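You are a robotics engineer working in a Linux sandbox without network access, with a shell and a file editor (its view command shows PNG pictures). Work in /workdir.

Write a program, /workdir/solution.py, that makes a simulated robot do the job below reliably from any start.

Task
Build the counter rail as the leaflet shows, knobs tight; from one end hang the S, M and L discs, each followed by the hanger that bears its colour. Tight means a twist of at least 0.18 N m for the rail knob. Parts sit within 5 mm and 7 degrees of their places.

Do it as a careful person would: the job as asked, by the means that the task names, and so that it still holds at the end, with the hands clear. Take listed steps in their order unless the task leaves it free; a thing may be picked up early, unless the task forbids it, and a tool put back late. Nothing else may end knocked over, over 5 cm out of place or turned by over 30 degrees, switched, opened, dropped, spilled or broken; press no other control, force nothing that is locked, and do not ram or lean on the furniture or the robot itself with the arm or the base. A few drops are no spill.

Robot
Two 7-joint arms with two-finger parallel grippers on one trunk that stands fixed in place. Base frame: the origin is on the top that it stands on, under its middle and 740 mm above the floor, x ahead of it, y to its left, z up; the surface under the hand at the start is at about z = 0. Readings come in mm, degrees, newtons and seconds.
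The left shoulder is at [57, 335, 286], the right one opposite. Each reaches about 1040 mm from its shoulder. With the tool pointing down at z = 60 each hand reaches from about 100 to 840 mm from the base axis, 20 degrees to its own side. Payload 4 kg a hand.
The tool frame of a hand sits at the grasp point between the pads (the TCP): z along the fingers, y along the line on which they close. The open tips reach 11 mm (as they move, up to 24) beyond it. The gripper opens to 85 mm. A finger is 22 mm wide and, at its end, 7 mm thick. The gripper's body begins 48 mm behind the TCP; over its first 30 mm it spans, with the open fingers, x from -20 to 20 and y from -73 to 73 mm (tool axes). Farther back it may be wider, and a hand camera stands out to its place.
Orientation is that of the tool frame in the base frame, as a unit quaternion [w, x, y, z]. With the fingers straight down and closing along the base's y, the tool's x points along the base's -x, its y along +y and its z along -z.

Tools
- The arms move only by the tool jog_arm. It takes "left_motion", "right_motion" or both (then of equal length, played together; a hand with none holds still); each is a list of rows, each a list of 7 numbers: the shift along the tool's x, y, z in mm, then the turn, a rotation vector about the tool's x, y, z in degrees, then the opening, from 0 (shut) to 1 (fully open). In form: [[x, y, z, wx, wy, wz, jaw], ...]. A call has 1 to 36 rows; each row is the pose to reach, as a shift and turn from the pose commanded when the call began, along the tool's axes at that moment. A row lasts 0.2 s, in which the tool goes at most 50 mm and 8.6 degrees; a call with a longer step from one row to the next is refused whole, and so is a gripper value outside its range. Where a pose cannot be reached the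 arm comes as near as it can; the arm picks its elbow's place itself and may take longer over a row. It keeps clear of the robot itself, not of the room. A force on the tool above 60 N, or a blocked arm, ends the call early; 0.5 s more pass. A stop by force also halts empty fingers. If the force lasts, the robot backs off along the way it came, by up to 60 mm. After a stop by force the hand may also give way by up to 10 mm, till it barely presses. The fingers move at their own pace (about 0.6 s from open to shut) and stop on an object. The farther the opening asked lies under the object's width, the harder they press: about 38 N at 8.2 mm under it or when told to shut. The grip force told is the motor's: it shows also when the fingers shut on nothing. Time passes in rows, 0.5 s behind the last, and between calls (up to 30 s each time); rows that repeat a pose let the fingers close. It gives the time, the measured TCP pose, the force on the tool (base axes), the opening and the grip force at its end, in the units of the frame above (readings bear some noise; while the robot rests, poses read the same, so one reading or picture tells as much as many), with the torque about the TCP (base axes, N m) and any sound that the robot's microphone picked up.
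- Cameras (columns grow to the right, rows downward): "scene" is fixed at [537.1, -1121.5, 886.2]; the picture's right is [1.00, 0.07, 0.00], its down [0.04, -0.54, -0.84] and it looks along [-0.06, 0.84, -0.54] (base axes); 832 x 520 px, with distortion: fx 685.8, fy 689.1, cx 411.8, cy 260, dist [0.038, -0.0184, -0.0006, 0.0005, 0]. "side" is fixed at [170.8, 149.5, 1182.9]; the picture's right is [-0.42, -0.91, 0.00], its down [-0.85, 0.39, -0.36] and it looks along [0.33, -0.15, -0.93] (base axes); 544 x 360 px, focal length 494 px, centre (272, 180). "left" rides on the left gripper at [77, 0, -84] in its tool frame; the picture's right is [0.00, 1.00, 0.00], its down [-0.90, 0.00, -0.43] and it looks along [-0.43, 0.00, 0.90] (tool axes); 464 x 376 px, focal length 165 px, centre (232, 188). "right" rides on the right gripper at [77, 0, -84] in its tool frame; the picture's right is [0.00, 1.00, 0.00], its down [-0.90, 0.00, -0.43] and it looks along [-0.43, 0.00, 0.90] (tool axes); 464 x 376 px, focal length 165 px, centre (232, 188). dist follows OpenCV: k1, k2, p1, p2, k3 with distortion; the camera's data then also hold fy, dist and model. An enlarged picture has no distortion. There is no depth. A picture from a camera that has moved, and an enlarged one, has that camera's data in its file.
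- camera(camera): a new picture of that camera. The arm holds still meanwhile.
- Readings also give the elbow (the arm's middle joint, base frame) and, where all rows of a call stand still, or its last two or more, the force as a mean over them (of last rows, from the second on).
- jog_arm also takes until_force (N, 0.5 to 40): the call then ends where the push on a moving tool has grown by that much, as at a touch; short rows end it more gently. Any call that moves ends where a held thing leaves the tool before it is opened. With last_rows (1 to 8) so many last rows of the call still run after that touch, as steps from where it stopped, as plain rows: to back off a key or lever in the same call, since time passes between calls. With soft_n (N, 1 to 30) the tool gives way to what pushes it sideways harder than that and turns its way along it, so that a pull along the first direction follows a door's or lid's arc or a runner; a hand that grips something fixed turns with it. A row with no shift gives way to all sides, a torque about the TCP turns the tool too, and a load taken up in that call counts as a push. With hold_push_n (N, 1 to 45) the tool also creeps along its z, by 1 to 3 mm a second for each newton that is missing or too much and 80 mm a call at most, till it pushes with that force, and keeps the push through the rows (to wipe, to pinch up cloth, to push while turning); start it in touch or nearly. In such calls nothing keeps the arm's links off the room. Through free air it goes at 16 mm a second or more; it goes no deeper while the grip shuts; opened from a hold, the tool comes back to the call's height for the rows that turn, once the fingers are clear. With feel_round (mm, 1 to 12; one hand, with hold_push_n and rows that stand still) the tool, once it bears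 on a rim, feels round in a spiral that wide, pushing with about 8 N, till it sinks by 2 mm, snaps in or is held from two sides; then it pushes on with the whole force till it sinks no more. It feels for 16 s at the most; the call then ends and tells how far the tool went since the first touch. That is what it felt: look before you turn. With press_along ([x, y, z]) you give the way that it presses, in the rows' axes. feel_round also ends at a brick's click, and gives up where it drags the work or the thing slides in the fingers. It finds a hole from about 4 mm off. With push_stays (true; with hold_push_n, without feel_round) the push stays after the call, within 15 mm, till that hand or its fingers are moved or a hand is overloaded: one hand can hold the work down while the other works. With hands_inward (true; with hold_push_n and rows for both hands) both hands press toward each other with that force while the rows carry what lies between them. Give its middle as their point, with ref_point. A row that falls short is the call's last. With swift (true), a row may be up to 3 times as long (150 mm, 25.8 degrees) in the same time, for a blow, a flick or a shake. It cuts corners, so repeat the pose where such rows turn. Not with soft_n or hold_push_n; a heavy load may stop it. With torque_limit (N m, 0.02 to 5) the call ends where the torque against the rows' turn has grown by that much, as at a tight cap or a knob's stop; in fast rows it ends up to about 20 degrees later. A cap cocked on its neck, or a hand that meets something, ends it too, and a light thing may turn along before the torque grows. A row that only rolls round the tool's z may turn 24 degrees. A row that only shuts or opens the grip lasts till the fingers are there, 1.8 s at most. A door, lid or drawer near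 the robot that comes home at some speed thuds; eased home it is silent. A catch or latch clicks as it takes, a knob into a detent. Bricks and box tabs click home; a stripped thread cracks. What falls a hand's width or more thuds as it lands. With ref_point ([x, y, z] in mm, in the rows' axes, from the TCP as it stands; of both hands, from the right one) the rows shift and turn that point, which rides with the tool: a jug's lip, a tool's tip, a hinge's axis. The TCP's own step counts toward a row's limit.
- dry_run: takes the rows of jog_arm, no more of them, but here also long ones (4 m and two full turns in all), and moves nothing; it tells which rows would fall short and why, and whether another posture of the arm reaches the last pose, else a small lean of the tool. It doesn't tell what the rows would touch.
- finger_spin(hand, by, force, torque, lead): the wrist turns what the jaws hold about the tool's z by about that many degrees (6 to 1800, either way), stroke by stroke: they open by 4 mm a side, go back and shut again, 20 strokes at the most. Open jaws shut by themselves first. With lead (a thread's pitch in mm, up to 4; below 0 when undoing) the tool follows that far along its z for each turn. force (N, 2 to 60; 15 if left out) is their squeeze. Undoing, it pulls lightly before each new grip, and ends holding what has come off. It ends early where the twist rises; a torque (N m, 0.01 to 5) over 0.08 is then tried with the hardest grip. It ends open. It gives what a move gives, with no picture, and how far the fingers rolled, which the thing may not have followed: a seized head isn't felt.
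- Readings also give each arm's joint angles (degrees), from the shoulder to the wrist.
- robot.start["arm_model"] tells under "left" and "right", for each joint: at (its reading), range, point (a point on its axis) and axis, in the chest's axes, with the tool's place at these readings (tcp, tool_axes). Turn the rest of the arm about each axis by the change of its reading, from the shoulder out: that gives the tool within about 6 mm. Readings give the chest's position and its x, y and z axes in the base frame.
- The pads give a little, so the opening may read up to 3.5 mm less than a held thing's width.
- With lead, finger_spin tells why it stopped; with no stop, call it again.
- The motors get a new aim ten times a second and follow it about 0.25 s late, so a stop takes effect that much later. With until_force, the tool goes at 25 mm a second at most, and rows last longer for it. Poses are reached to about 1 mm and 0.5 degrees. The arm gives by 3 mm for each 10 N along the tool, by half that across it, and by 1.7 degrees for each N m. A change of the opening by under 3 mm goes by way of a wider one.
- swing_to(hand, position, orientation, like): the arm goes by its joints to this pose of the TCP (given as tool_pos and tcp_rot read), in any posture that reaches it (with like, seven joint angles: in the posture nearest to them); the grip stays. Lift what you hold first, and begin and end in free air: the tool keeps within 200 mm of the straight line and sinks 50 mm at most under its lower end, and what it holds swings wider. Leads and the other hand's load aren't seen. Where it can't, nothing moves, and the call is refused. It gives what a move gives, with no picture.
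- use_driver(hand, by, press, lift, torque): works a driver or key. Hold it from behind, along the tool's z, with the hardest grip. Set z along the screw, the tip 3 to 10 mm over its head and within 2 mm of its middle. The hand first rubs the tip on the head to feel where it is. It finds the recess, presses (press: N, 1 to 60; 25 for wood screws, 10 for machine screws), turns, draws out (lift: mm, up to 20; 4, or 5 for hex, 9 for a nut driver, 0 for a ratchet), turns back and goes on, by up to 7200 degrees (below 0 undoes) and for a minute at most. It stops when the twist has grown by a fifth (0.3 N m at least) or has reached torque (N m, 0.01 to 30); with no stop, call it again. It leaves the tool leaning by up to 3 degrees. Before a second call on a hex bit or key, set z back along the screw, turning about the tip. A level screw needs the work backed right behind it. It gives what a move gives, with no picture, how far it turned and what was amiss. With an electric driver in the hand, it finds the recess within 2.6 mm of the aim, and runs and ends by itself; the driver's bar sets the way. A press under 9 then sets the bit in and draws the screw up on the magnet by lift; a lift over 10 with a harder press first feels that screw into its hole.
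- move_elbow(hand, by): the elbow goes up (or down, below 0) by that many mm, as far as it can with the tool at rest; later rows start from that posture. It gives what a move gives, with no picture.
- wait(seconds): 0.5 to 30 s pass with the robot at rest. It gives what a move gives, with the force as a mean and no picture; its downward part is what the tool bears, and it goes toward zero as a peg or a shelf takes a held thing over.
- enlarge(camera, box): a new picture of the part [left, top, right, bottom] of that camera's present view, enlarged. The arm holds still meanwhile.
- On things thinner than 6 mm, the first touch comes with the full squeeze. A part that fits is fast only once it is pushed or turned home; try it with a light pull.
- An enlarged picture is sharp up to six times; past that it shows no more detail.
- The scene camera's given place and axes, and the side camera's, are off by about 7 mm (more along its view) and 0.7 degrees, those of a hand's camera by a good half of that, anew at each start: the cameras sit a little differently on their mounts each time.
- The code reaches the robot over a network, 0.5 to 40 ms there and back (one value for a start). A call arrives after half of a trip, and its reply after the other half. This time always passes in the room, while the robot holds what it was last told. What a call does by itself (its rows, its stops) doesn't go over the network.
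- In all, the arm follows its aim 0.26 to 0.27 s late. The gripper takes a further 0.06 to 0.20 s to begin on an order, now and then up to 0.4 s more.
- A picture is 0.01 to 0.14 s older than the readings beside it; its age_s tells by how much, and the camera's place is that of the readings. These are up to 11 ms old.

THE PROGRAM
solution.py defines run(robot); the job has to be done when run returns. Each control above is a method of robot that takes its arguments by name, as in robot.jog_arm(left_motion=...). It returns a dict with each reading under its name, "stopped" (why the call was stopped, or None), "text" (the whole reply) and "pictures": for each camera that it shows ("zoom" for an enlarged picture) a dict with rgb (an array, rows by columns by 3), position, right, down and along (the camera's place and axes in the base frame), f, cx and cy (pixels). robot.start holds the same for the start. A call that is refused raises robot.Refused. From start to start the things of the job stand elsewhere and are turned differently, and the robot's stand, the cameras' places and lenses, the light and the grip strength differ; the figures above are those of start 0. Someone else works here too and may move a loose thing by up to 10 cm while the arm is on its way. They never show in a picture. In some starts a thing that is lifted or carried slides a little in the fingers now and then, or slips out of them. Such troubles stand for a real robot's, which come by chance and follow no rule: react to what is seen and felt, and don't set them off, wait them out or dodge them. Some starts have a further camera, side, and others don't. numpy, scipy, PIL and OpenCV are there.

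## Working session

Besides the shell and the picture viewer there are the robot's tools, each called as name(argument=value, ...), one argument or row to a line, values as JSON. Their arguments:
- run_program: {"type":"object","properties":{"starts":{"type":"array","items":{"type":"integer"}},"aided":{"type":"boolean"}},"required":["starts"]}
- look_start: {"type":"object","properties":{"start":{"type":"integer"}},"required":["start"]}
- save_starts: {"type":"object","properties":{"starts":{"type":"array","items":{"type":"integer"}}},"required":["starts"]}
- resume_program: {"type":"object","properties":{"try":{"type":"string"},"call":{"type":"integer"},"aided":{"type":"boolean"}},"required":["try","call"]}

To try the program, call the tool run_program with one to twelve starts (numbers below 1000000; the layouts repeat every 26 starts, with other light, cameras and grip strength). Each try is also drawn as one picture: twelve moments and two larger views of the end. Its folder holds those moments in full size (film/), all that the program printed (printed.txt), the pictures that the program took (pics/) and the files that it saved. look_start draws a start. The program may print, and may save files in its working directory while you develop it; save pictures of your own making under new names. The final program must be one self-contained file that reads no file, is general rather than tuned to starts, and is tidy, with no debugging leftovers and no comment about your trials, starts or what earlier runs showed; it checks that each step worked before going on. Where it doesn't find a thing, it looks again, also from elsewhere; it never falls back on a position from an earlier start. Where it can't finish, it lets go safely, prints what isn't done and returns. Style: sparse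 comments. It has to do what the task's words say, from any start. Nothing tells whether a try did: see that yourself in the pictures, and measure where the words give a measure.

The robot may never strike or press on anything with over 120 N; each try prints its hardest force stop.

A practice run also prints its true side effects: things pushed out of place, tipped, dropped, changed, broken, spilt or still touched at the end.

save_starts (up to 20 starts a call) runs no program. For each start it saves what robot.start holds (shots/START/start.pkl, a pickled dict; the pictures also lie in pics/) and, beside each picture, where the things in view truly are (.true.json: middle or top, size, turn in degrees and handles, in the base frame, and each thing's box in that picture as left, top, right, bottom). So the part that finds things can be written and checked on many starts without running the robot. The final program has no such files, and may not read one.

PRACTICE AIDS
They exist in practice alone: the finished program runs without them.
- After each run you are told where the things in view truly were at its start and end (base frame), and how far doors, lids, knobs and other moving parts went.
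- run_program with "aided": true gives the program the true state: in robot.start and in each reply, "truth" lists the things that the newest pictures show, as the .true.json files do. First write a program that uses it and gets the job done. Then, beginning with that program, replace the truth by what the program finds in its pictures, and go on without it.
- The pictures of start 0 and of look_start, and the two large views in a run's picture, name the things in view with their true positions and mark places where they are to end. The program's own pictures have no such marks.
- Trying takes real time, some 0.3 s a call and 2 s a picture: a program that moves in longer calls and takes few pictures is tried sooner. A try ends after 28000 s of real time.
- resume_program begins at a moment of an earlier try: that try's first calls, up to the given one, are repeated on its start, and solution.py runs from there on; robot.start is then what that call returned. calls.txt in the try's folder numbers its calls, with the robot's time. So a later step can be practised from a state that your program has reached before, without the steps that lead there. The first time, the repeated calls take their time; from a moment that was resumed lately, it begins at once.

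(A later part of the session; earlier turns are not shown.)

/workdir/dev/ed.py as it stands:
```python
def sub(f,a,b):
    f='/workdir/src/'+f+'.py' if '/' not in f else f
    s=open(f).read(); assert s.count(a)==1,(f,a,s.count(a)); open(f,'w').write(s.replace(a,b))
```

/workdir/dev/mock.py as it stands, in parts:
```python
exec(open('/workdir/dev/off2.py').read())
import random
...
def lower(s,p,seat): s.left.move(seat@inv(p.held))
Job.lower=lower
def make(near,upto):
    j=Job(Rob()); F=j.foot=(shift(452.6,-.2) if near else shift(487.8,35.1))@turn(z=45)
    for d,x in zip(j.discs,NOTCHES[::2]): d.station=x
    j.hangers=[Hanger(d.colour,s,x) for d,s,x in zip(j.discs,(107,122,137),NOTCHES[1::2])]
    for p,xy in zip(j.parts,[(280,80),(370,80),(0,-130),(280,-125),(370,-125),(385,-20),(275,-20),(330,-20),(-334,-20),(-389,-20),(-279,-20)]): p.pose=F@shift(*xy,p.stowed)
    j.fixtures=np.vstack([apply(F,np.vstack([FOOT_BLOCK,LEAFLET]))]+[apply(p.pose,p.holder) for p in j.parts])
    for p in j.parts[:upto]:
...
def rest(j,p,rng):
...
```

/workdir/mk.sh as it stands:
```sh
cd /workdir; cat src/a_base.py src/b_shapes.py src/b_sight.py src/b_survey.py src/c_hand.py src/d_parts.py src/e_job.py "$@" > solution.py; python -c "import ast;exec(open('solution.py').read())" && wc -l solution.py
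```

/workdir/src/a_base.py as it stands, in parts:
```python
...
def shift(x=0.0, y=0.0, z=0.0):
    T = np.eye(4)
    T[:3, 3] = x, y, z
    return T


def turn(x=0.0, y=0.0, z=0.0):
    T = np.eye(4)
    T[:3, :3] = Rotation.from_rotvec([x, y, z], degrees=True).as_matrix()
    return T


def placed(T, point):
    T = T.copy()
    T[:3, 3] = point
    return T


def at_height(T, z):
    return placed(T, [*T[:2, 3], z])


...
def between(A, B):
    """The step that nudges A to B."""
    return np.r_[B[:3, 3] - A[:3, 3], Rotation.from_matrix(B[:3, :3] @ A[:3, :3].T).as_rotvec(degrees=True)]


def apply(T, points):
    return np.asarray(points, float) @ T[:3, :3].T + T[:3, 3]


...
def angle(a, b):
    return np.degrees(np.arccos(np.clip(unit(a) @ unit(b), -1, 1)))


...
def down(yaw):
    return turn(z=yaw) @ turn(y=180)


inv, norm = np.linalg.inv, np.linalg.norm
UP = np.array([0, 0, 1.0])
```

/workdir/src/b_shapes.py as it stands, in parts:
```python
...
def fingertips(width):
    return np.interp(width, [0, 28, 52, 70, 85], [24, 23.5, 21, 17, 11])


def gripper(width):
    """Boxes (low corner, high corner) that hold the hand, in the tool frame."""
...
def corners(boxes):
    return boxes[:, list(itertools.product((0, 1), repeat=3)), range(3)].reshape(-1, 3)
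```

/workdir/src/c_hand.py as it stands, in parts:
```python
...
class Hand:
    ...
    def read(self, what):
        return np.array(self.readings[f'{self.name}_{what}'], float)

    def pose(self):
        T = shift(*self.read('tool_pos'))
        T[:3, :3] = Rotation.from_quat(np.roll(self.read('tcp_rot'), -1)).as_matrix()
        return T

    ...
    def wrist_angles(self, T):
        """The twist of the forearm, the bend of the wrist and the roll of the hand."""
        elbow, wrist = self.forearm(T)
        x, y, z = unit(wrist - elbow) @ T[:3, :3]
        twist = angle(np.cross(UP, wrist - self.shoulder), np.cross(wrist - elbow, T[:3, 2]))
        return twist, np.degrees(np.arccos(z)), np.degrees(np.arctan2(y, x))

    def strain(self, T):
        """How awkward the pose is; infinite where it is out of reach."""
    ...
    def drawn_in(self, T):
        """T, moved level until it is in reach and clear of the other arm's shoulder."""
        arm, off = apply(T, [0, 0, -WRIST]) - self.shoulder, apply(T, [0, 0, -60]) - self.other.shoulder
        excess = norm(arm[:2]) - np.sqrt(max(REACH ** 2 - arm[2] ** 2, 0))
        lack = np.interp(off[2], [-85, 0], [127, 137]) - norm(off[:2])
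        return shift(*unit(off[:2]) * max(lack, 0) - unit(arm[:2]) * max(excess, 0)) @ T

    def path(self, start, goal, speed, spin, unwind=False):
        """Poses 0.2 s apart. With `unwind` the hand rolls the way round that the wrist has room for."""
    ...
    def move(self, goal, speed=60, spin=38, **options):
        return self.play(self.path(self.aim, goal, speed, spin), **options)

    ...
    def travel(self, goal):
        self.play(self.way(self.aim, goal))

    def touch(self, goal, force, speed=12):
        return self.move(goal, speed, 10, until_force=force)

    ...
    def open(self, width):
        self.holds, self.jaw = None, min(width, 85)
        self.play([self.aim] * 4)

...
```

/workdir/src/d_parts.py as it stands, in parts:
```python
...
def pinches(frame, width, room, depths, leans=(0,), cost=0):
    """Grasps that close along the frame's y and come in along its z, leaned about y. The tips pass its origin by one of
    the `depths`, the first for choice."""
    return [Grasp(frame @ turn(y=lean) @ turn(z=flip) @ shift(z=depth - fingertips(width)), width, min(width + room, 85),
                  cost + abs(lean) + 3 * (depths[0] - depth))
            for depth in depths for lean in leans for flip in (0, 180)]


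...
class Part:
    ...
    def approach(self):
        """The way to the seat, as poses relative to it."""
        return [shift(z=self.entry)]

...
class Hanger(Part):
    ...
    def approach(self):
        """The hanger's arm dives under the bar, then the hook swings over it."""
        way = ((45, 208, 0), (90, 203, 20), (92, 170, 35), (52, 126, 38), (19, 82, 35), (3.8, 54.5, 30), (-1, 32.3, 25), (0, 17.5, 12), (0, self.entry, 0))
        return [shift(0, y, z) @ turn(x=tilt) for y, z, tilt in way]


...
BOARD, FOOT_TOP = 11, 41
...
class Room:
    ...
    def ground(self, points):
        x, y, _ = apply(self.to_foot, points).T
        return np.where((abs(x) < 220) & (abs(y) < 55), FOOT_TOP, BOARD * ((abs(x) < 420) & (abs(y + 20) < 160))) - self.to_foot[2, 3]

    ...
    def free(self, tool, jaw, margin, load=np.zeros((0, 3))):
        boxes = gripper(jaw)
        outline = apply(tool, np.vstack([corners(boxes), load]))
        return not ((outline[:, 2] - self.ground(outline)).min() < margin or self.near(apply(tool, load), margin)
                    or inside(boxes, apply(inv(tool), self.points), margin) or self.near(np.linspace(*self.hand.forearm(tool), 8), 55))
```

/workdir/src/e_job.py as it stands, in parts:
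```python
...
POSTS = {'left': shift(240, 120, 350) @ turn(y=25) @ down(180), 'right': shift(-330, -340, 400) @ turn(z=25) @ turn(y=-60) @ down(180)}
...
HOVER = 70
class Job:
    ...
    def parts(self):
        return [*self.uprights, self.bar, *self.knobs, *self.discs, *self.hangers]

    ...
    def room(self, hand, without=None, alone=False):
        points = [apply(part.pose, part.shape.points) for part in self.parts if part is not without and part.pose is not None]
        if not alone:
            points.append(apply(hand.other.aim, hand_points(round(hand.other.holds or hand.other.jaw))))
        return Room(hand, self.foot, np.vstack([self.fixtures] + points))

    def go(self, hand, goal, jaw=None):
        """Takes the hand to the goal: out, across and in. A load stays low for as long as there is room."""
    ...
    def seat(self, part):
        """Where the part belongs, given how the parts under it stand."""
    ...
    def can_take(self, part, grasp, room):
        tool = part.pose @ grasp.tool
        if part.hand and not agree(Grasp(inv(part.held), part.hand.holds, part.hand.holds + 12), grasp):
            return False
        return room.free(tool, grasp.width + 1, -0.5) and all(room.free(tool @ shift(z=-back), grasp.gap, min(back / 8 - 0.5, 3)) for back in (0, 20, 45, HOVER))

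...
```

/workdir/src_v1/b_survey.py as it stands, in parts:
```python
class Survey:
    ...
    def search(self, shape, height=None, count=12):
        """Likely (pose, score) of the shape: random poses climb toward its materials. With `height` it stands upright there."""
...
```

```bash
cd /workdir && python - <<'EOF'
import sys; sys.path.insert(0,'/workdir/dev')
from ed import sub
sub('dev/mock.py',"Job.lower=lower","""Job.lower=lower
_rel=Job.release
def release(s,p,room=14):
    h=p.hand; lo=apply(h.aim@p.held,p.shape.points)[:,2].min()
    if lo<BOARD: h.move(shift(z=BOARD-lo)@h.aim)
    _rel(s,p,room)
Job.release=release""")
EOF
cat > /tmp/t.py <<'EOF'
__name__='x'
exec(open('/workdir/dev/mock.py').read())
for near,k in((0,8),(1,9)):
    j=make(near,k); p=j.parts[k]; room=j.room(j.left,p,True); full=j.room(j.left,alone=True)
    for g in p.grasps:
        T=p.pose@g.tool; seat=j.seat(p); tools=[seat@A@g.tool for A in p.approach()]
        print(round(angle(T[:3,2],-UP)),g.cost,np.round([j.left.strain(T),j.left.strain(j.left.drawn_in(T@shift(z=-70)))]),np.round(j.left.wrist_angles(T)),j.can_take(p,g,full),np.round([j.left.strain(t) for t in tools]),[int(room.free(t,16,1)) for t in tools])
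EOF
python /tmp/t.py
```

```text
26 0.0 [15.  7.] [31. 28. 58.] True [ 0.  0.  2.  1.  0.  0.  0.  0. 14.] [1, 1, 1, 1, 1, 1, 1, 1, 1]
26 0.0 [18. 10.] [  31.   28. -122.] True [inf inf inf inf inf inf inf inf inf] [1, 1, 1, 1, 1, 1, 1, 1, 1]
11 15.0 [2. 2.] [ 7. 48. 32.] True [ 0.  7. inf inf 14.  4.  0.  0.  0.] [1, 1, 1, 1, 1, 1, 1, 1, 1]
11 15.0 [25. 26.] [   7.   48. -148.] True [inf inf inf inf inf inf inf inf inf] [1, 1, 1, 1, 1, 1, 1, 1, 1]
41 15.0 [28. 18.] [ 92.  24. 123.] True [ 1.  0.  0.  0.  0.  0.  0. 18. inf] [1, 1, 1, 1, 1, 1, 1, 0, 1]
41 15.0 [24. 16.] [ 92.  24. -57.] True [inf inf inf inf inf inf inf inf inf] [1, 1, 1, 1, 1, 1, 1, 0, 1]
26 0.0 [inf  3.] [30. 37. 64.] True [ 1.  1.  2.  2.  0.  0.  0.  1. 14.] [1, 1, 1, 1, 1, 1, 1, 1, 1]
26 0.0 [inf  6.] [  30.   37. -116.] True [44. inf inf inf inf inf inf inf 51.] [1, 1, 1, 1, 1, 1, 1, 1, 1]
11 15.0 [2. 2.] [ 8. 56. 42.] True [ 1.  8. inf inf 15.  4.  0.  0.  1.] [1, 1, 1, 1, 1, 1, 1, 1, 1]
11 15.0 [15. 17.] [   8.   56. -138.] True [inf inf inf inf inf inf inf inf inf] [1, 1, 1, 1, 1, 1, 1, 1, 1]
41 15.0 [inf  8.] [ 71.  32. 109.] True [ 1.  1.  1.  0.  0.  0.  1. 17. inf] [1, 1, 1, 1, 1, 1, 1, 0, 1]
41 15.0 [inf  7.] [ 71.  32. -71.] True [33. 44. inf inf inf inf inf 51. inf] [1, 1, 1, 1, 1, 1, 1, 0, 1]
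```

```bash
cd /workdir && grep -h -E "hanger" runs/024_start20/printed.txt | cut -c1-190 | tail -8; grep -n "lack =" runs/024_start20/solution.py runs/023_start11/solution.py runs/022_start11/solution.py; grep -h "green hanger\|hanger" runs/023_start11/printed.txt runs/022_start11/printed.txt | cut -c1-220 | tail -22; ls dev
```

```text
green hanger: the green hanger cannot be reached
green hanger: the green hanger cannot be reached
green hanger: the green hanger cannot be reached
green hanger: the green hanger cannot be reached
green hanger: the green hanger cannot be reached
green hanger: the green hanger cannot be reached
Stopped, as left hand out of reach, approached as far as the arm can: row 9 (row 9: joint 6 at its end (1 is at the shoulder); short by 7.0 mm and 0.0 degrees). Not done: green hanger, red h
END 919.5 ['green hanger', 'red hanger'] 
runs/024_start20/solution.py:548:        lack = np.interp(off[2], [-85, 0], [132, 142]) - norm(off[:2])
a1.py
base0.py
collect_job.py
collect_view.py
drop1.py
e1.py
e10.py
e11.py
e12.py
e2.py
e3.py
e4.py
e5.py
e6.py
e7.py
e8.py
e9.py
ed.py
hpath.py
ink.py
meet.py
mock.py
mont.py
multi.py
off.py
off2.py
p1.py
r2.py
rect.py
show.py
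slips.py
stat.py
sv.py
t1.py
t10.py
t11.py
t12.py
t13.py
t2.py
t3.py
t4.py
t5.py
t6.py
t7.py
t8.py
t9.py
trace.py
vis0.py
```

```bash
cd /workdir && cat > dev/keep.py <<'EOF'

import re
np.set_printoptions(suppress=True, precision=1, linewidth=220)
def note(*a): pass
def run(robot):
    job = Job(robot); L, R = job.left, job.right
    F = shift(452.6, -0.2) @ turn(z=45)
    print('shoulder', apply(inv(F), R.shoulder), [t['centre'] for t in robot.start['truth'] if 'foot' in t['name']])
    for h in job.hands: h.travel(at_height(h.aim, 345))
    R.travel(F @ POSTS['right']); print(R.read('joint angles'))
    H = Hanger('red', 122, 0)
    L.jaw = 21
    L.travel(F @ shift(-330, 60, 330) @ turn(x=-26) @ down(90))
    for lean in (-14, -20, -26, -32):
        out = []
        for back, up in ((0, 0), (35, 0), (70, 0), (0, 35), (0, 70), (0, 140), (0, 200)):
            G = shift(z=up) @ F @ shift(0, -20, 138.5) @ shift(0, 22.6, 7) @ turn(x=lean) @ down(90) @ shift(z=13.5 - fingertips(6) - back)
            xs = list(range(-350, -421, -2))
            poses = [shift(*F[:3, 0] * x) @ G for x in xs]
            text = robot.dry_run(left_motion=[[*between(np.eye(4), inv(L.aim) @ T).tolist(), 21 / 85] for T in poses])['text']
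            m = re.search(r'\(row (\d+): ([^;]*); short by ([\d.]+)', text)
            if m:
                k = int(m[1]) - 1; off = apply(poses[k], [0, 0, -60]) - R.shoulder
                out.append((back, up, xs[k], m[2][-12:], float(m[3]), round(norm(off[:2])), round(off[2])))
            else: out.append((back, up, None))
        print(lean, *out, sep='\n   ')
    print('\n' * 2500)
EOF
sh mk.sh dev/keep.py
```

```text
1452 solution.py
```

run_program(
  starts=[20],
  aided=true,
)

```text
start 20: the program ran to its end; ended at 16 s after 34 calls; force stops 0; side effects: none; picture: runs/027_start20/film.png
truly, at the start (base frame, mm): rail upright middle [594.0, 254.0, 117.0], turned 45.0 degrees; rail upright middle [658.0, 318.0, 117.0], turned 45.0 degrees; notched bar middle [544.0, -92.0, 29.0], turned 45.0 degrees; yellow size disc middle [739.0, 258.0, 48.0], turned 45.0 degrees; small child hanger middle [230.0, -251.0, 86.0], turned 45.0 degrees; green size disc middle [661.0, 180.0, 48.0], turned 45.0 degrees; medium child hanger middle [191.0, -290.0, 86.0], turned 45.0 degrees; red size disc middle [700.0, 219.0, 48.0], turned 45.0 degrees; large child hanger middle [269.0, -212.0, 86.0], turned 45.0 degrees; rail knob middle [739.0, 109.0, 25.0], turned 45.0 degrees; rail knob middle [803.0, 173.0, 25.0], turned 45.0 degrees; rail foot middle [453.0, 0.0, 26.0], turned 45.0 degrees; rail board middle [467.0, -14.0, 32.0], turned 45.0 degrees
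truly, at the end (base frame, mm): rail upright middle [594.0, 254.0, 117.0], turned 45.0 degrees; rail upright middle [658.0, 318.0, 117.0], turned 45.0 degrees; notched bar middle [544.0, -92.0, 29.0], turned 45.0 degrees; yellow size disc middle [739.0, 258.0, 48.0], turned 45.0 degrees; small child hanger middle [230.0, -251.0, 86.0], turned 45.0 degrees; green size disc middle [661.0, 180.0, 48.0], turned 45.0 degrees; medium child hanger middle [191.0, -290.0, 86.0], turned 45.0 degrees; red size disc middle [700.0, 219.0, 48.0], turned 45.0 degrees; large child hanger middle [269.0, -212.0, 86.0], turned 45.0 degrees; rail knob middle [739.0, 109.0, 25.0], turned 45.0 degrees; rail knob middle [803.0, 173.0, 25.0], turned 45.0 degrees
```

```bash
cd /workdir && grep -v '^$' runs/027_start20/printed.txt | cut -c1-200
```

```text
shoulder [-511.    44.5  285.9] [[453.0, 0.0, 26.0]]
[-82.   40.2 -56.1  77.9 -26.5  90.  102.6]
-14
   (0, 0, -394, 'he other arm', 5.0, 120, -72)
   (35, 0, -388, 'he other arm', 3.0, 124, -38)
   (70, 0, -386, 'he other arm', 5.0, 125, -4)
   (0, 35, -390, 'he other arm', 5.0, 123, -37)
   (0, 70, -386, 'he other arm', 5.0, 127, -2)
   (0, 140, -412, 'he other arm', 4.0, 102, 68)
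   (0, 200, None)
-20
   (0, 0, -394, 'he other arm', 5.0, 118, -74)
   (35, 0, -388, 'he other arm', 3.0, 123, -41)
   (70, 0, -386, 'he other arm', 4.0, 125, -8)
   (0, 35, -390, 'he other arm', 5.0, 122, -39)
   (0, 70, -386, 'he other arm', 5.0, 126, -4)
   (0, 140, -410, 'he other arm', 4.0, 103, 66)
   (0, 200, None)
-26
   (0, 0, -394, 'he other arm', 5.0, 117, -77)
   (35, 0, -390, 'he other arm', 4.0, 121, -46)
   (70, 0, -390, 'he other arm', 3.0, 123, -14)
   (0, 35, -390, 'he other arm', 5.0, 121, -42)
   (0, 70, -386, 'he other arm', 5.0, 125, -7)
   (0, 140, -408, 'he other arm', 4.0, 104, 63)
   (0, 200, None)
-32
   (0, 0, -394, 'he other arm', 5.0, 117, -81)
   (35, 0, -392, 'he other arm', 4.0, 120, -51)
   (70, 0, -400, 'he other arm', 4.0, 116, -21)
   (0, 35, -390, 'he other arm', 5.0, 121, -46)
   (0, 70, -386, 'he other arm', 5.0, 125, -11)
   (0, 140, -406, 'he other arm', 4.0, 105, 59)
   (0, 200, None)
```

```bash
cd /workdir && python - <<'EOF'
import sys; sys.path.insert(0,'/workdir/dev')
from ed import sub
sub('c_hand',"[-85, 0], [127, 137]","[-80, 0], [124, 133]")
sub('c_hand',"not 20 < bend < 117","not 15 < bend < 117")
sub('c_hand',"max(bend - 100, 40 - bend, 0)","max(bend - 100, 32 - bend, 0)")
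sub('e_job',"""            options.append((max(self.left.strain(tool) for tool in tools[-6:]), seat, tools))
""","""            options.append((max(map(self.left.strain, [*map(self.left.drawn_in, tools[:-6]), *tools[-6:]])), seat, tools))
""")
sub('d_parts',"6, 15, [13.5], (0, -15, 15))","6, 15, [13.5], (0, -7, 7))")
EOF
export OMP_NUM_THREADS=1; python dev/mock.py nom | cut -c1-100 | grep -E "knob|hanger"; (python dev/mock.py "[0,1,2,3,4]" 0 8 > /tmp/a.txt 2>&1 &  python dev/mock.py "[5,7,8,10]" 0 8 > /tmp/b.txt 2>&1; wait); cut -c1-150 /tmp/a.txt /tmp/b.txt | sed 's/first //; s/second //; s/  */ /g'
```

```text
0 first knob ok l28/8 put8/68 l28/0 1.3s 29 []
0 second knob ok l28/16 put16/68 l28/0 1.2s 35 []
0 yellow hanger ok l6/19 0.6s 25 []
0 green hanger ok l6/26 0.7s 26 []
0 red hanger ok l6/19 0.6s 26 []
1 first knob ok l28/8 put8/68 l28/0 1.2s 28 []
1 second knob ok l28/16 put16/68 l28/0 1.3s 31 []
1 yellow hanger ok l6/26 0.8s 26 []
1 green hanger ok l6/26 0.7s 27 []
1 red hanger ok l6/19 0.7s 26 []
0 0 upright [ 316. -122. 19.] ok l16/20 > r16/45 > l16/27 2s 
0 1 upright [-80. -17. 49.] ok l16/45 0s [('left', 4, 126, -29, 708)]
0 2 upright [-142. 111. 19.] ok r16/0 > l16/45 2s [('left', 20, 127, 49, 708)]
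0 3 upright [342. -73. 19.] ok l16/20 > r16/32 > l16/38 2s 
0 4 upright [-5. 76. 19.] the first upright cannot be reached 0s 
0 5 upright [351. -17. 19.] the first upright cannot be reached 0s 
0 6 upright [234. -71. 19.] ok l16/0 > r16/60 > l16/45 3s [('right', 17, 143, -22, 708)]
0 7 upright [400. -34. 19.] ok l16/20 > r16/55 > l16/28 3s [('left', 18, 122, 47, 708)]
1 0 upright [97. 17. 49.] ok l16/45 1s [('left', 7, 127, -31, 707)]
1 1 upright [ 11. 122. 19.] the second upright cannot be reached 0s 
1 2 upright [355. -84. 19.] ok l16/20 > r16/80 > l16/40 3s [('right', 10, 131, -28, 708)]
1 3 upright [-44. -69. 49.] ok l16/45 0s 
1 4 upright [129. -81. 49.] ok r16/20 > l16/45 2s [('left', 9, 131, 41, 701)]
1 5 upright [324. -89. 19.] the second upright cannot be reached 0s 
1 6 upright [173. -71. 19.] the second upright cannot be reached 0s 
1 7 upright [-129. -11. 49.] ok l16/45 0s 
2 0 bar [-12. 105. 22.] ok r20/0 > l8/70 2s 
2 1 bar [44. 31. 52.] ok r20/0 > l8/70 3s 
2 2 bar [391. -82. 18.] the bar cannot be reached 0s 
2 3 bar [ 61. -27. 52.] ok r20/0 > l8/52 2s [('left', 11, 140, 2, 707)]
2 4 bar [-61. 71. 22.] the bar cannot be reached 0s 
2 5 bar [ 41. -26. 52.] ok r20/0 > l8/20 3s [('left', 19, 125, 48, 708)]
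2 6 bar [ -10. -164. 22.] ok r20/0 > l8/52 4s [('left', 3, 140, 13, 708)]
2 7 bar [ 287. -148. 22.] the bar cannot be reached 0s 
3 0 knob [-171. 103. 25.] ok l28/26 put96/48 l28/26 put64/58 l28/0 3s [('left', 3, 129, 7, 708)]
3 1 knob [239. -75. 25.] loop l28/10 put88/48 l28/2 put88/58 l28/2 put88/58 l28/2 put88/58 l28/2 put88/58 l28/2 put88/58 6s 
3 2 knob [259. 117. 25.] the first knob cannot be reached 1s 
3 3 knob [-207. 21. 55.] the first knob cannot be reached 0s 
3 4 knob [ 53. -149. 25.] ok l28/60 put120/48 l28/42 put48/68 l28/0 2s [('left', 3, 135, -9, 708)]
3 5 knob [214. 72. 25.] ok l28/28 put152/48 l28/19 put72/58 l28/0 2s [('left', 4, 128, 11, 708)]
3 6 knob [ 263. -105. 25.] ok l28/12 put96/58 l28/10 put80/58 l28/0 2s 
3 7 knob [-229. -118. 25.] ok l28/9 put120/58 l28/34 put56/68 l28/0 2s 
4 0 knob [ 13. 104. 25.] ok l28/10 put88/48 l28/26 put64/48 l28/0 3s 
4 1 knob [-67. 105. 25.] ok l28/41 put80/48 l28/42 put48/68 l28/0 3s 
4 2 knob [ 217. -153. 25.] ok l28/60 put120/48 l28/25 put72/58 l28/0 2s [('left', 4, 126, -25, 707)]
4 3 knob [-77. 102. 25.] ok l28/43 put48/68 l28/0 2s 
4 4 knob [53. 83. 25.] the second knob cannot be reached 0s 
4 5 knob [ 238. -117. 25.] ok l28/21 put72/58 l28/0 1s 
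4 6 knob [-140. 119. 25.] ok l28/24 put136/48 l28/13 put80/58 l28/0 2s [('left', 9, 128, 21, 708)]
4 7 knob [-205. 81. 25.] ok l28/28 put152/48 l28/26 put64/48 l28/0 3s [('left', 4, 128, -8, 708)]
5 0 yellow disc [ 267. -109. 13.] ok l76/0 > r4/28 > l4/75 2s [('left', 16, 124, 64, 701)]
5 1 yellow disc [ 237. -126. 13.] the yellow disc cannot be reached 0s 
5 2 yellow disc [-220. 100. 13.] ok r76/0 > l4/71 1s 
5 3 yellow disc [ 242. -166. 13.] the yellow disc cannot be reached 0s 
5 4 yellow disc [298. -86. 13.] the yellow disc cannot be reached 0s 
5 5 yellow disc [ 318. -136. 13.] the yellow disc cannot be reached 0s 
5 6 yellow disc [289. -95. 13.] ok l76/0 > r4/73 > l4/75 3s [('left', 19, 120, 50, 694)]
5 7 yellow disc [ 12. -129. 13.] ok r76/0 > l4/71 1s 
7 0 red disc [ 10. -175. 13.] ok r76/0 > l4/60 2s [('left', 5, 142, 5, 707)]
7 1 red disc [ 390. -128. 13.] the red disc cannot be reached 0s 
7 2 red disc [ 6. -177. 13.] ok r76/0 > l4/71 2s 
7 3 red disc [193. -97. 13.] ok l76/0 > r4/28 > l4/75 3s [('left', 26, 129, 72, 708)]
7 4 red disc [ -24. -126. 13.] ok r76/0 > l4/71 2s 
7 5 red disc [ -51. -146. 13.] ok r76/0 > l4/71 2s 
7 6 red disc [378. -60. 13.] the red disc cannot be reached 0s 
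7 7 red disc [ 235. -122. 13.] the red disc cannot be reached 0s 
8 0 yellow hanger [ 20. -11. 48.] ok r6/45 > l6/41 2s [('right', 10, 122, 74, 674)]
8 1 yellow hanger [139. 7. 48.] ok l6/45 > r14/55 > l6/63 2s [('left', 18, 122, 47, 708)]
8 2 yellow hanger [129. 32. 48.] ok r14/20 > l6/38 1s [('right', 16, 126, -110, 708)]
8 3 yellow hanger [-143. 9. 48.] ok r6/0 > l6/45 1s [('left', 22, 130, 55, 708)]
8 4 yellow hanger [102. 16. 48.] the yellow hanger cannot be reached 0s 
8 5 yellow hanger [173. -28. 48.] ok r6/45 > l6/45 1s [('left', 0, 139, 22, 708)]
8 6 yellow hanger [ 21. -44. 48.] ok r6/0 > l6/53 1s [('left', 20, 128, 51, 702)]
8 7 yellow hanger [ 15. -37. 48.] ok r6/0 > l6/52 1s [('left', 2, 141, 12, 708)]
10 0 red hanger [-30. 2. 48.] the red hanger cannot be reached 0s 
10 1 red hanger [-135. -58. 48.] ok r6/0 > l6/75 1s [('left', 18, 122, 47, 708)]
10 2 red hanger [-275. -157. 18.] ok r6/0 > l6/52 2s [('left', 1, 143, 14, 708)]
10 3 red hanger [ 93. -66. 48.] ok r6/0 > l6/45 2s [('left', 22, 130, 55, 708)]
10 4 red hanger [122. -13. 48.] the red hanger cannot be reached 0s 
10 5 red hanger [60. 14. 48.] the red hanger cannot be reached 0s 
10 6 red hanger [-109. -24. 48.] ok r6/45 > l6/31 1s [('left', 20, 129, 51, 699)]
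10 7 red hanger [-71. -6. 48.] the red hanger cannot be reached 0s 
```

```bash
cd /workdir && python - <<'EOF'
import sys; sys.path.insert(0,'/workdir/dev')
from ed import sub
sub('e_job',"shift(240, 120, 350) @ turn(y=25) @ down(180)","shift(220, 190, 345) @ down(210)")
sub('d_parts','''def agree(''','''def corner_pinches(frame, width, room, depths, leans, cost=0):
    """Like pinches, for a flat thing: the lowest corner of the leaning pads passes the origin by one of the `depths`."""
    return [grasp for depth in depths for lean in leans
            for grasp in pinches(frame @ shift(-2 * np.sign(lean), 0, depth) @ turn(y=lean) @ shift(11 * np.sign(lean)), width, room, [0],
                                 cost=cost + abs(lean) + 3 * (depths[0] - depth))]


def agree(''')
sub('d_parts','''             + sum((pinches(turn(x=a) @ turn(y=90), 76, 9, (6, 2.2, 1.2, 0.2), cost=20 + abs(a) / 3) for a in range(-60, 61, 15)), []))''',
'''             + sum((corner_pinches(turn(x=a) @ turn(y=90), 76, 9, (6, 2.2, 1.2, 0.2), range(-42, 43, 14), 20 + abs(a) / 3) for a in range(-60, 61, 15)), []))''')
sub('e_job','''            if room.free(shift(z=4) @ tool, hand.holds + 20, 3, load) and hand.strain(tool) < 40 and hand.strain(tool @ shift(z=-HOVER)) < np.inf:
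                if all(room.free(shift(z=up) @ tool, hand.holds + 20, 10, load) for up in (40, 100, 160)):
                    note('put', part, tool @ part.held, lean, most)
                    self.go(hand, shift(z=30) @ tool)
                    hand.touch(shift(z=-6) @ tool, 3, speed=20)
                    self.release(part, 20)
                    if part in self.knobs:
                        part.pose = placed(np.eye(4), part.pose[:3, 3]) if lean < most + 10 else None
                    return
''','''            again = shift(*spot + 14 * UP) @ turn(z=yaw + 180) @ turn(*axis * (lean - 45)) @ wanted @ shift(z=-20)
            if fits(hand, shift(z=4) @ tool) and (lean < most + 10 or any(fits(self.left, again @ turn(z=flip)) for flip in (0, 180))):
                if all(room.free(shift(z=up) @ tool, hand.holds, 3, load) for up in (4, 40, 100, 160)):
                    note('put', part, tool @ part.held, lean, most)
                    self.go(hand, shift(z=30) @ tool)
                    hand.touch(shift(z=-6) @ tool, 3, speed=20)
                    self.release(part, 20)
                    if part in self.knobs:
                        part.pose = placed(np.eye(4), part.pose[:3, 3]) if lean < most + 10 else None
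                    return
''')
sub('e_job','''        for most, spot, yaw in itertools.product((68''','''
        def fits(hand, tool):
            return all(room.free(T, part.grasp.gap, 3) and hand.strain(T) < 40 for T in (tool, tool @ shift(z=-HOVER)))

        for most, spot, yaw in itertools.product((68''')
EOF
cat > /tmp/t.py <<'EOF'
__name__='x'
exec(open('/workdir/dev/mock.py').read())
for g in corner_pinches(down(0),76,9,(2,),(-28,0,28))[::2]:
    print(apply(g.tool,[(x,0,fingertips(76)) for x in(-11,11)]))
def why(k,seed):
    rng=random.Random(seed*20+k); j=make(seed%3==0,k); p=j.parts[k]; p.pose=T=rest(j,p,rng)
    L=inv(j.foot)@T; print(p.name,apply(L,p.shape.points.mean(0)).round(),'z axis',L[:3,2].round(1),'x',L[:3,0].round(1)); c=collections.Counter()
    for h in j.hands:
        room=j.room(h,alone=True)
        for g in p.grasps+p.spare:
            tool=T@g.tool
            if angle(tool[:3,2],-UP)>72: continue
            o=apply(tool,corners(gripper(g.width+1)))
            if (o[:,2]-room.ground(o)).min()<-.5: continue
            if h.strain(tool)==np.inf: c[h.name,'reach']+=1; continue
            for back in(0,20,45,70):
                P=apply(inv(tool@shift(z=-back)),room.points); m=min(back/8-.5,3); B=gripper(g.gap)
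                hit=((P[:,None]>B[:,0]-m)&(P[:,None]<B[:,1]+m)).all(2)
                if hit.any():
                    i,b=np.argwhere(hit)[0]; c[h.name,f'box{b%4 if b<8 else b}',tuple((apply(inv(j.foot),room.points[i])/50).round().astype(int).tolist())]+=1; break
            else: c[h.name,'other',j.can_take(p,g,room)]+=1
    print('   ',c.most_common(7))
for k,s in((0,4),(0,5),(1,1),(1,5),(1,6),(2,4),(3,2),(3,3),(4,4),(8,4),(10,0),(10,4),(10,5),(10,7)): why(k,s)
EOF
python /tmp/t.py | sed "s/'//g; s/left/L/g; s/right/R/g" | cut -c1-250
```

```text
[[17.4  0.   8.3]
 [-2.   0.  -2. ]]
[[ 11.   0.  -2.]
 [-11.   0.  -2.]]
[[  2.    0.   -2. ]
 [-17.4   0.    8.3]]
first upR [-5. 76. 19.] z axis [-1. -0.  0.] x [ 0. -0.  1.]
    [((L, box0, (2, 1, 1)), 8), ((R, reach), 5), ((R, box0, (2, 1, 1)), 3)]
first upR [351. -17.  19.] z axis [ 0.3 -1.   0. ] x [-1.  -0.3  0. ]
    [((R, reach), 56), ((L, reach), 30), ((L, box0, (6, 0, 0)), 6), ((L, box1, (6, 1, 1)), 5), ((L, box1, (7, 1, 1)), 4), ((L, box0, (8, -1, 0)), 2), ((L, box1, (8, 0, 1)), 2)]
second upR [ 11. 122.  19.] z axis [ 1.  -0.1  0. ] x [ 0.1  1.  -0. ]
    [((R, reach), 34), ((L, box2, (1, 3, 1)), 14), ((L, box2, (0, 3, 1)), 12), ((L, box2, (-1, 3, 1)), 10), ((L, box0, (0, 3, 0)), 6), ((R, box2, (-1, 3, 1)), 6), ((R, box2, (0, 3, 1)), 5)]
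second upR [324. -89.  19.] z axis [-1.   0.1  0. ] x [ 0. -0.  1.]
    [((R, reach), 52), ((L, reach), 36), ((L, box0, (7, -2, 1)), 5), ((L, box3, (5, -1, 1)), 4), ((L, box2, (6, -3, 1)), 2), ((L, box1, (6, -2, 1)), 2), ((L, box1, (7, -1, 1)), 2)]
second upR [173. -71.  19.] z axis [1. 0. 0.] x [-0.  1. -0.]
    []
bar [-61.  71.  22.] z axis [ 0. -1.  0.] x [1. 0. 0.]
    []
first knob [259. 117.  25.] z axis [1.  0.2 0. ] x [-0.2  1.   0. ]
    [((R, reach), 45), ((L, box0, (5, 2, 0)), 10), ((L, box2, (5, 3, 1)), 8), ((L, box1, (5, 2, 1)), 8), ((L, box1, (5, 3, 1)), 4), ((L, box3, (4, 4, 2)), 4), ((L, box2, (6, 3, 1)), 2)]
first knob [-207.   21.   55.] z axis [0.7 0.8 0. ] x [-0.8  0.7  0. ]
    [((R, reach), 30), ((L, reach), 28), ((R, box0, (-4, 0, 1)), 13), ((R, box3, (-4, 0, 2)), 12), ((L, box3, (-4, 0, 2)), 11), ((L, box0, (-4, 0, 1)), 8), ((L, box2, (-5, 1, 1)), 7)]
second knob [53. 83. 25.] z axis [-0.4 -0.2 -0.9] x [ 0.5 -0.9  0. ]
    [((L, reach), 11), ((R, box0, (1, 1, 1)), 10), ((R, box3, (1, 3, 1)), 6), ((L, box0, (1, 1, 1)), 5), ((L, box3, (1, 3, 1)), 4), ((R, reach), 4)]
yellow hanger [102.  16.  48.] z axis [0.2 1.  0. ] x [-0. -0.  1.]
    [((R, reach), 16), ((L, box9, (1, 0, 4)), 10), ((R, box9, (1, 0, 4)), 8), ((L, box8, (4, 0, 3)), 4), ((L, box10, (-1, 0, 4)), 4), ((L, box9, (0, 0, 4)), 4), ((L, box9, (4, 0, 3)), 4)]
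red hanger [-30.   2.  48.] z axis [ 0.2 -1.   0. ] x [ 0. -0. -1.]
    [((L, box9, (-1, 0, 4)), 12), ((R, reach), 12), ((R, box9, (-1, 0, 4)), 10), ((L, reach), 6), ((L, box10, (-1, 0, 4)), 4), ((L, box9, (-3, 0, 4)), 4), ((L, box9, (0, 0, 4)), 4)]
red hanger [122. -13.  48.] z axis [-0.9  0.5  0. ] x [-0.  0. -1.]
    [((R, reach), 36), ((L, reach), 20), ((L, box9, (4, 0, 3)), 12), ((L, box9, (1, 0, 4)), 8), ((R, box9, (1, 0, 4)), 8), ((L, box9, (-3, -1, 4)), 6), ((R, box9, (0, 5, 5)), 6)]
red hanger [60. 14. 48.] z axis [-0.6  0.8  0. ] x [ 0. -0.  1.]
    [((L, box9, (1, 0, 4)), 14), ((R, box9, (1, 0, 4)), 14), ((L, reach), 10), ((L, box9, (-1, 0, 4)), 8), ((R, box9, (-1, 0, 4)), 8), ((R, reach), 8), ((R, box9, (1, 4, 3)), 6)]
red hanger [-71.  -6.  48.] z axis [-0.4 -0.9  0. ] x [0. 0. 1.]
    [((L, box9, (-2, 0, 4)), 18), ((R, box9, (-2, 0, 4)), 18), ((L, box9, (-3, 0, 4)), 4), ((L, box8, (-4, 0, 3)), 4), ((L, box9, (0, 0, 4)), 4), ((L, reach), 4), ((L, box9, (-1, 0, 4)), 4)]
```

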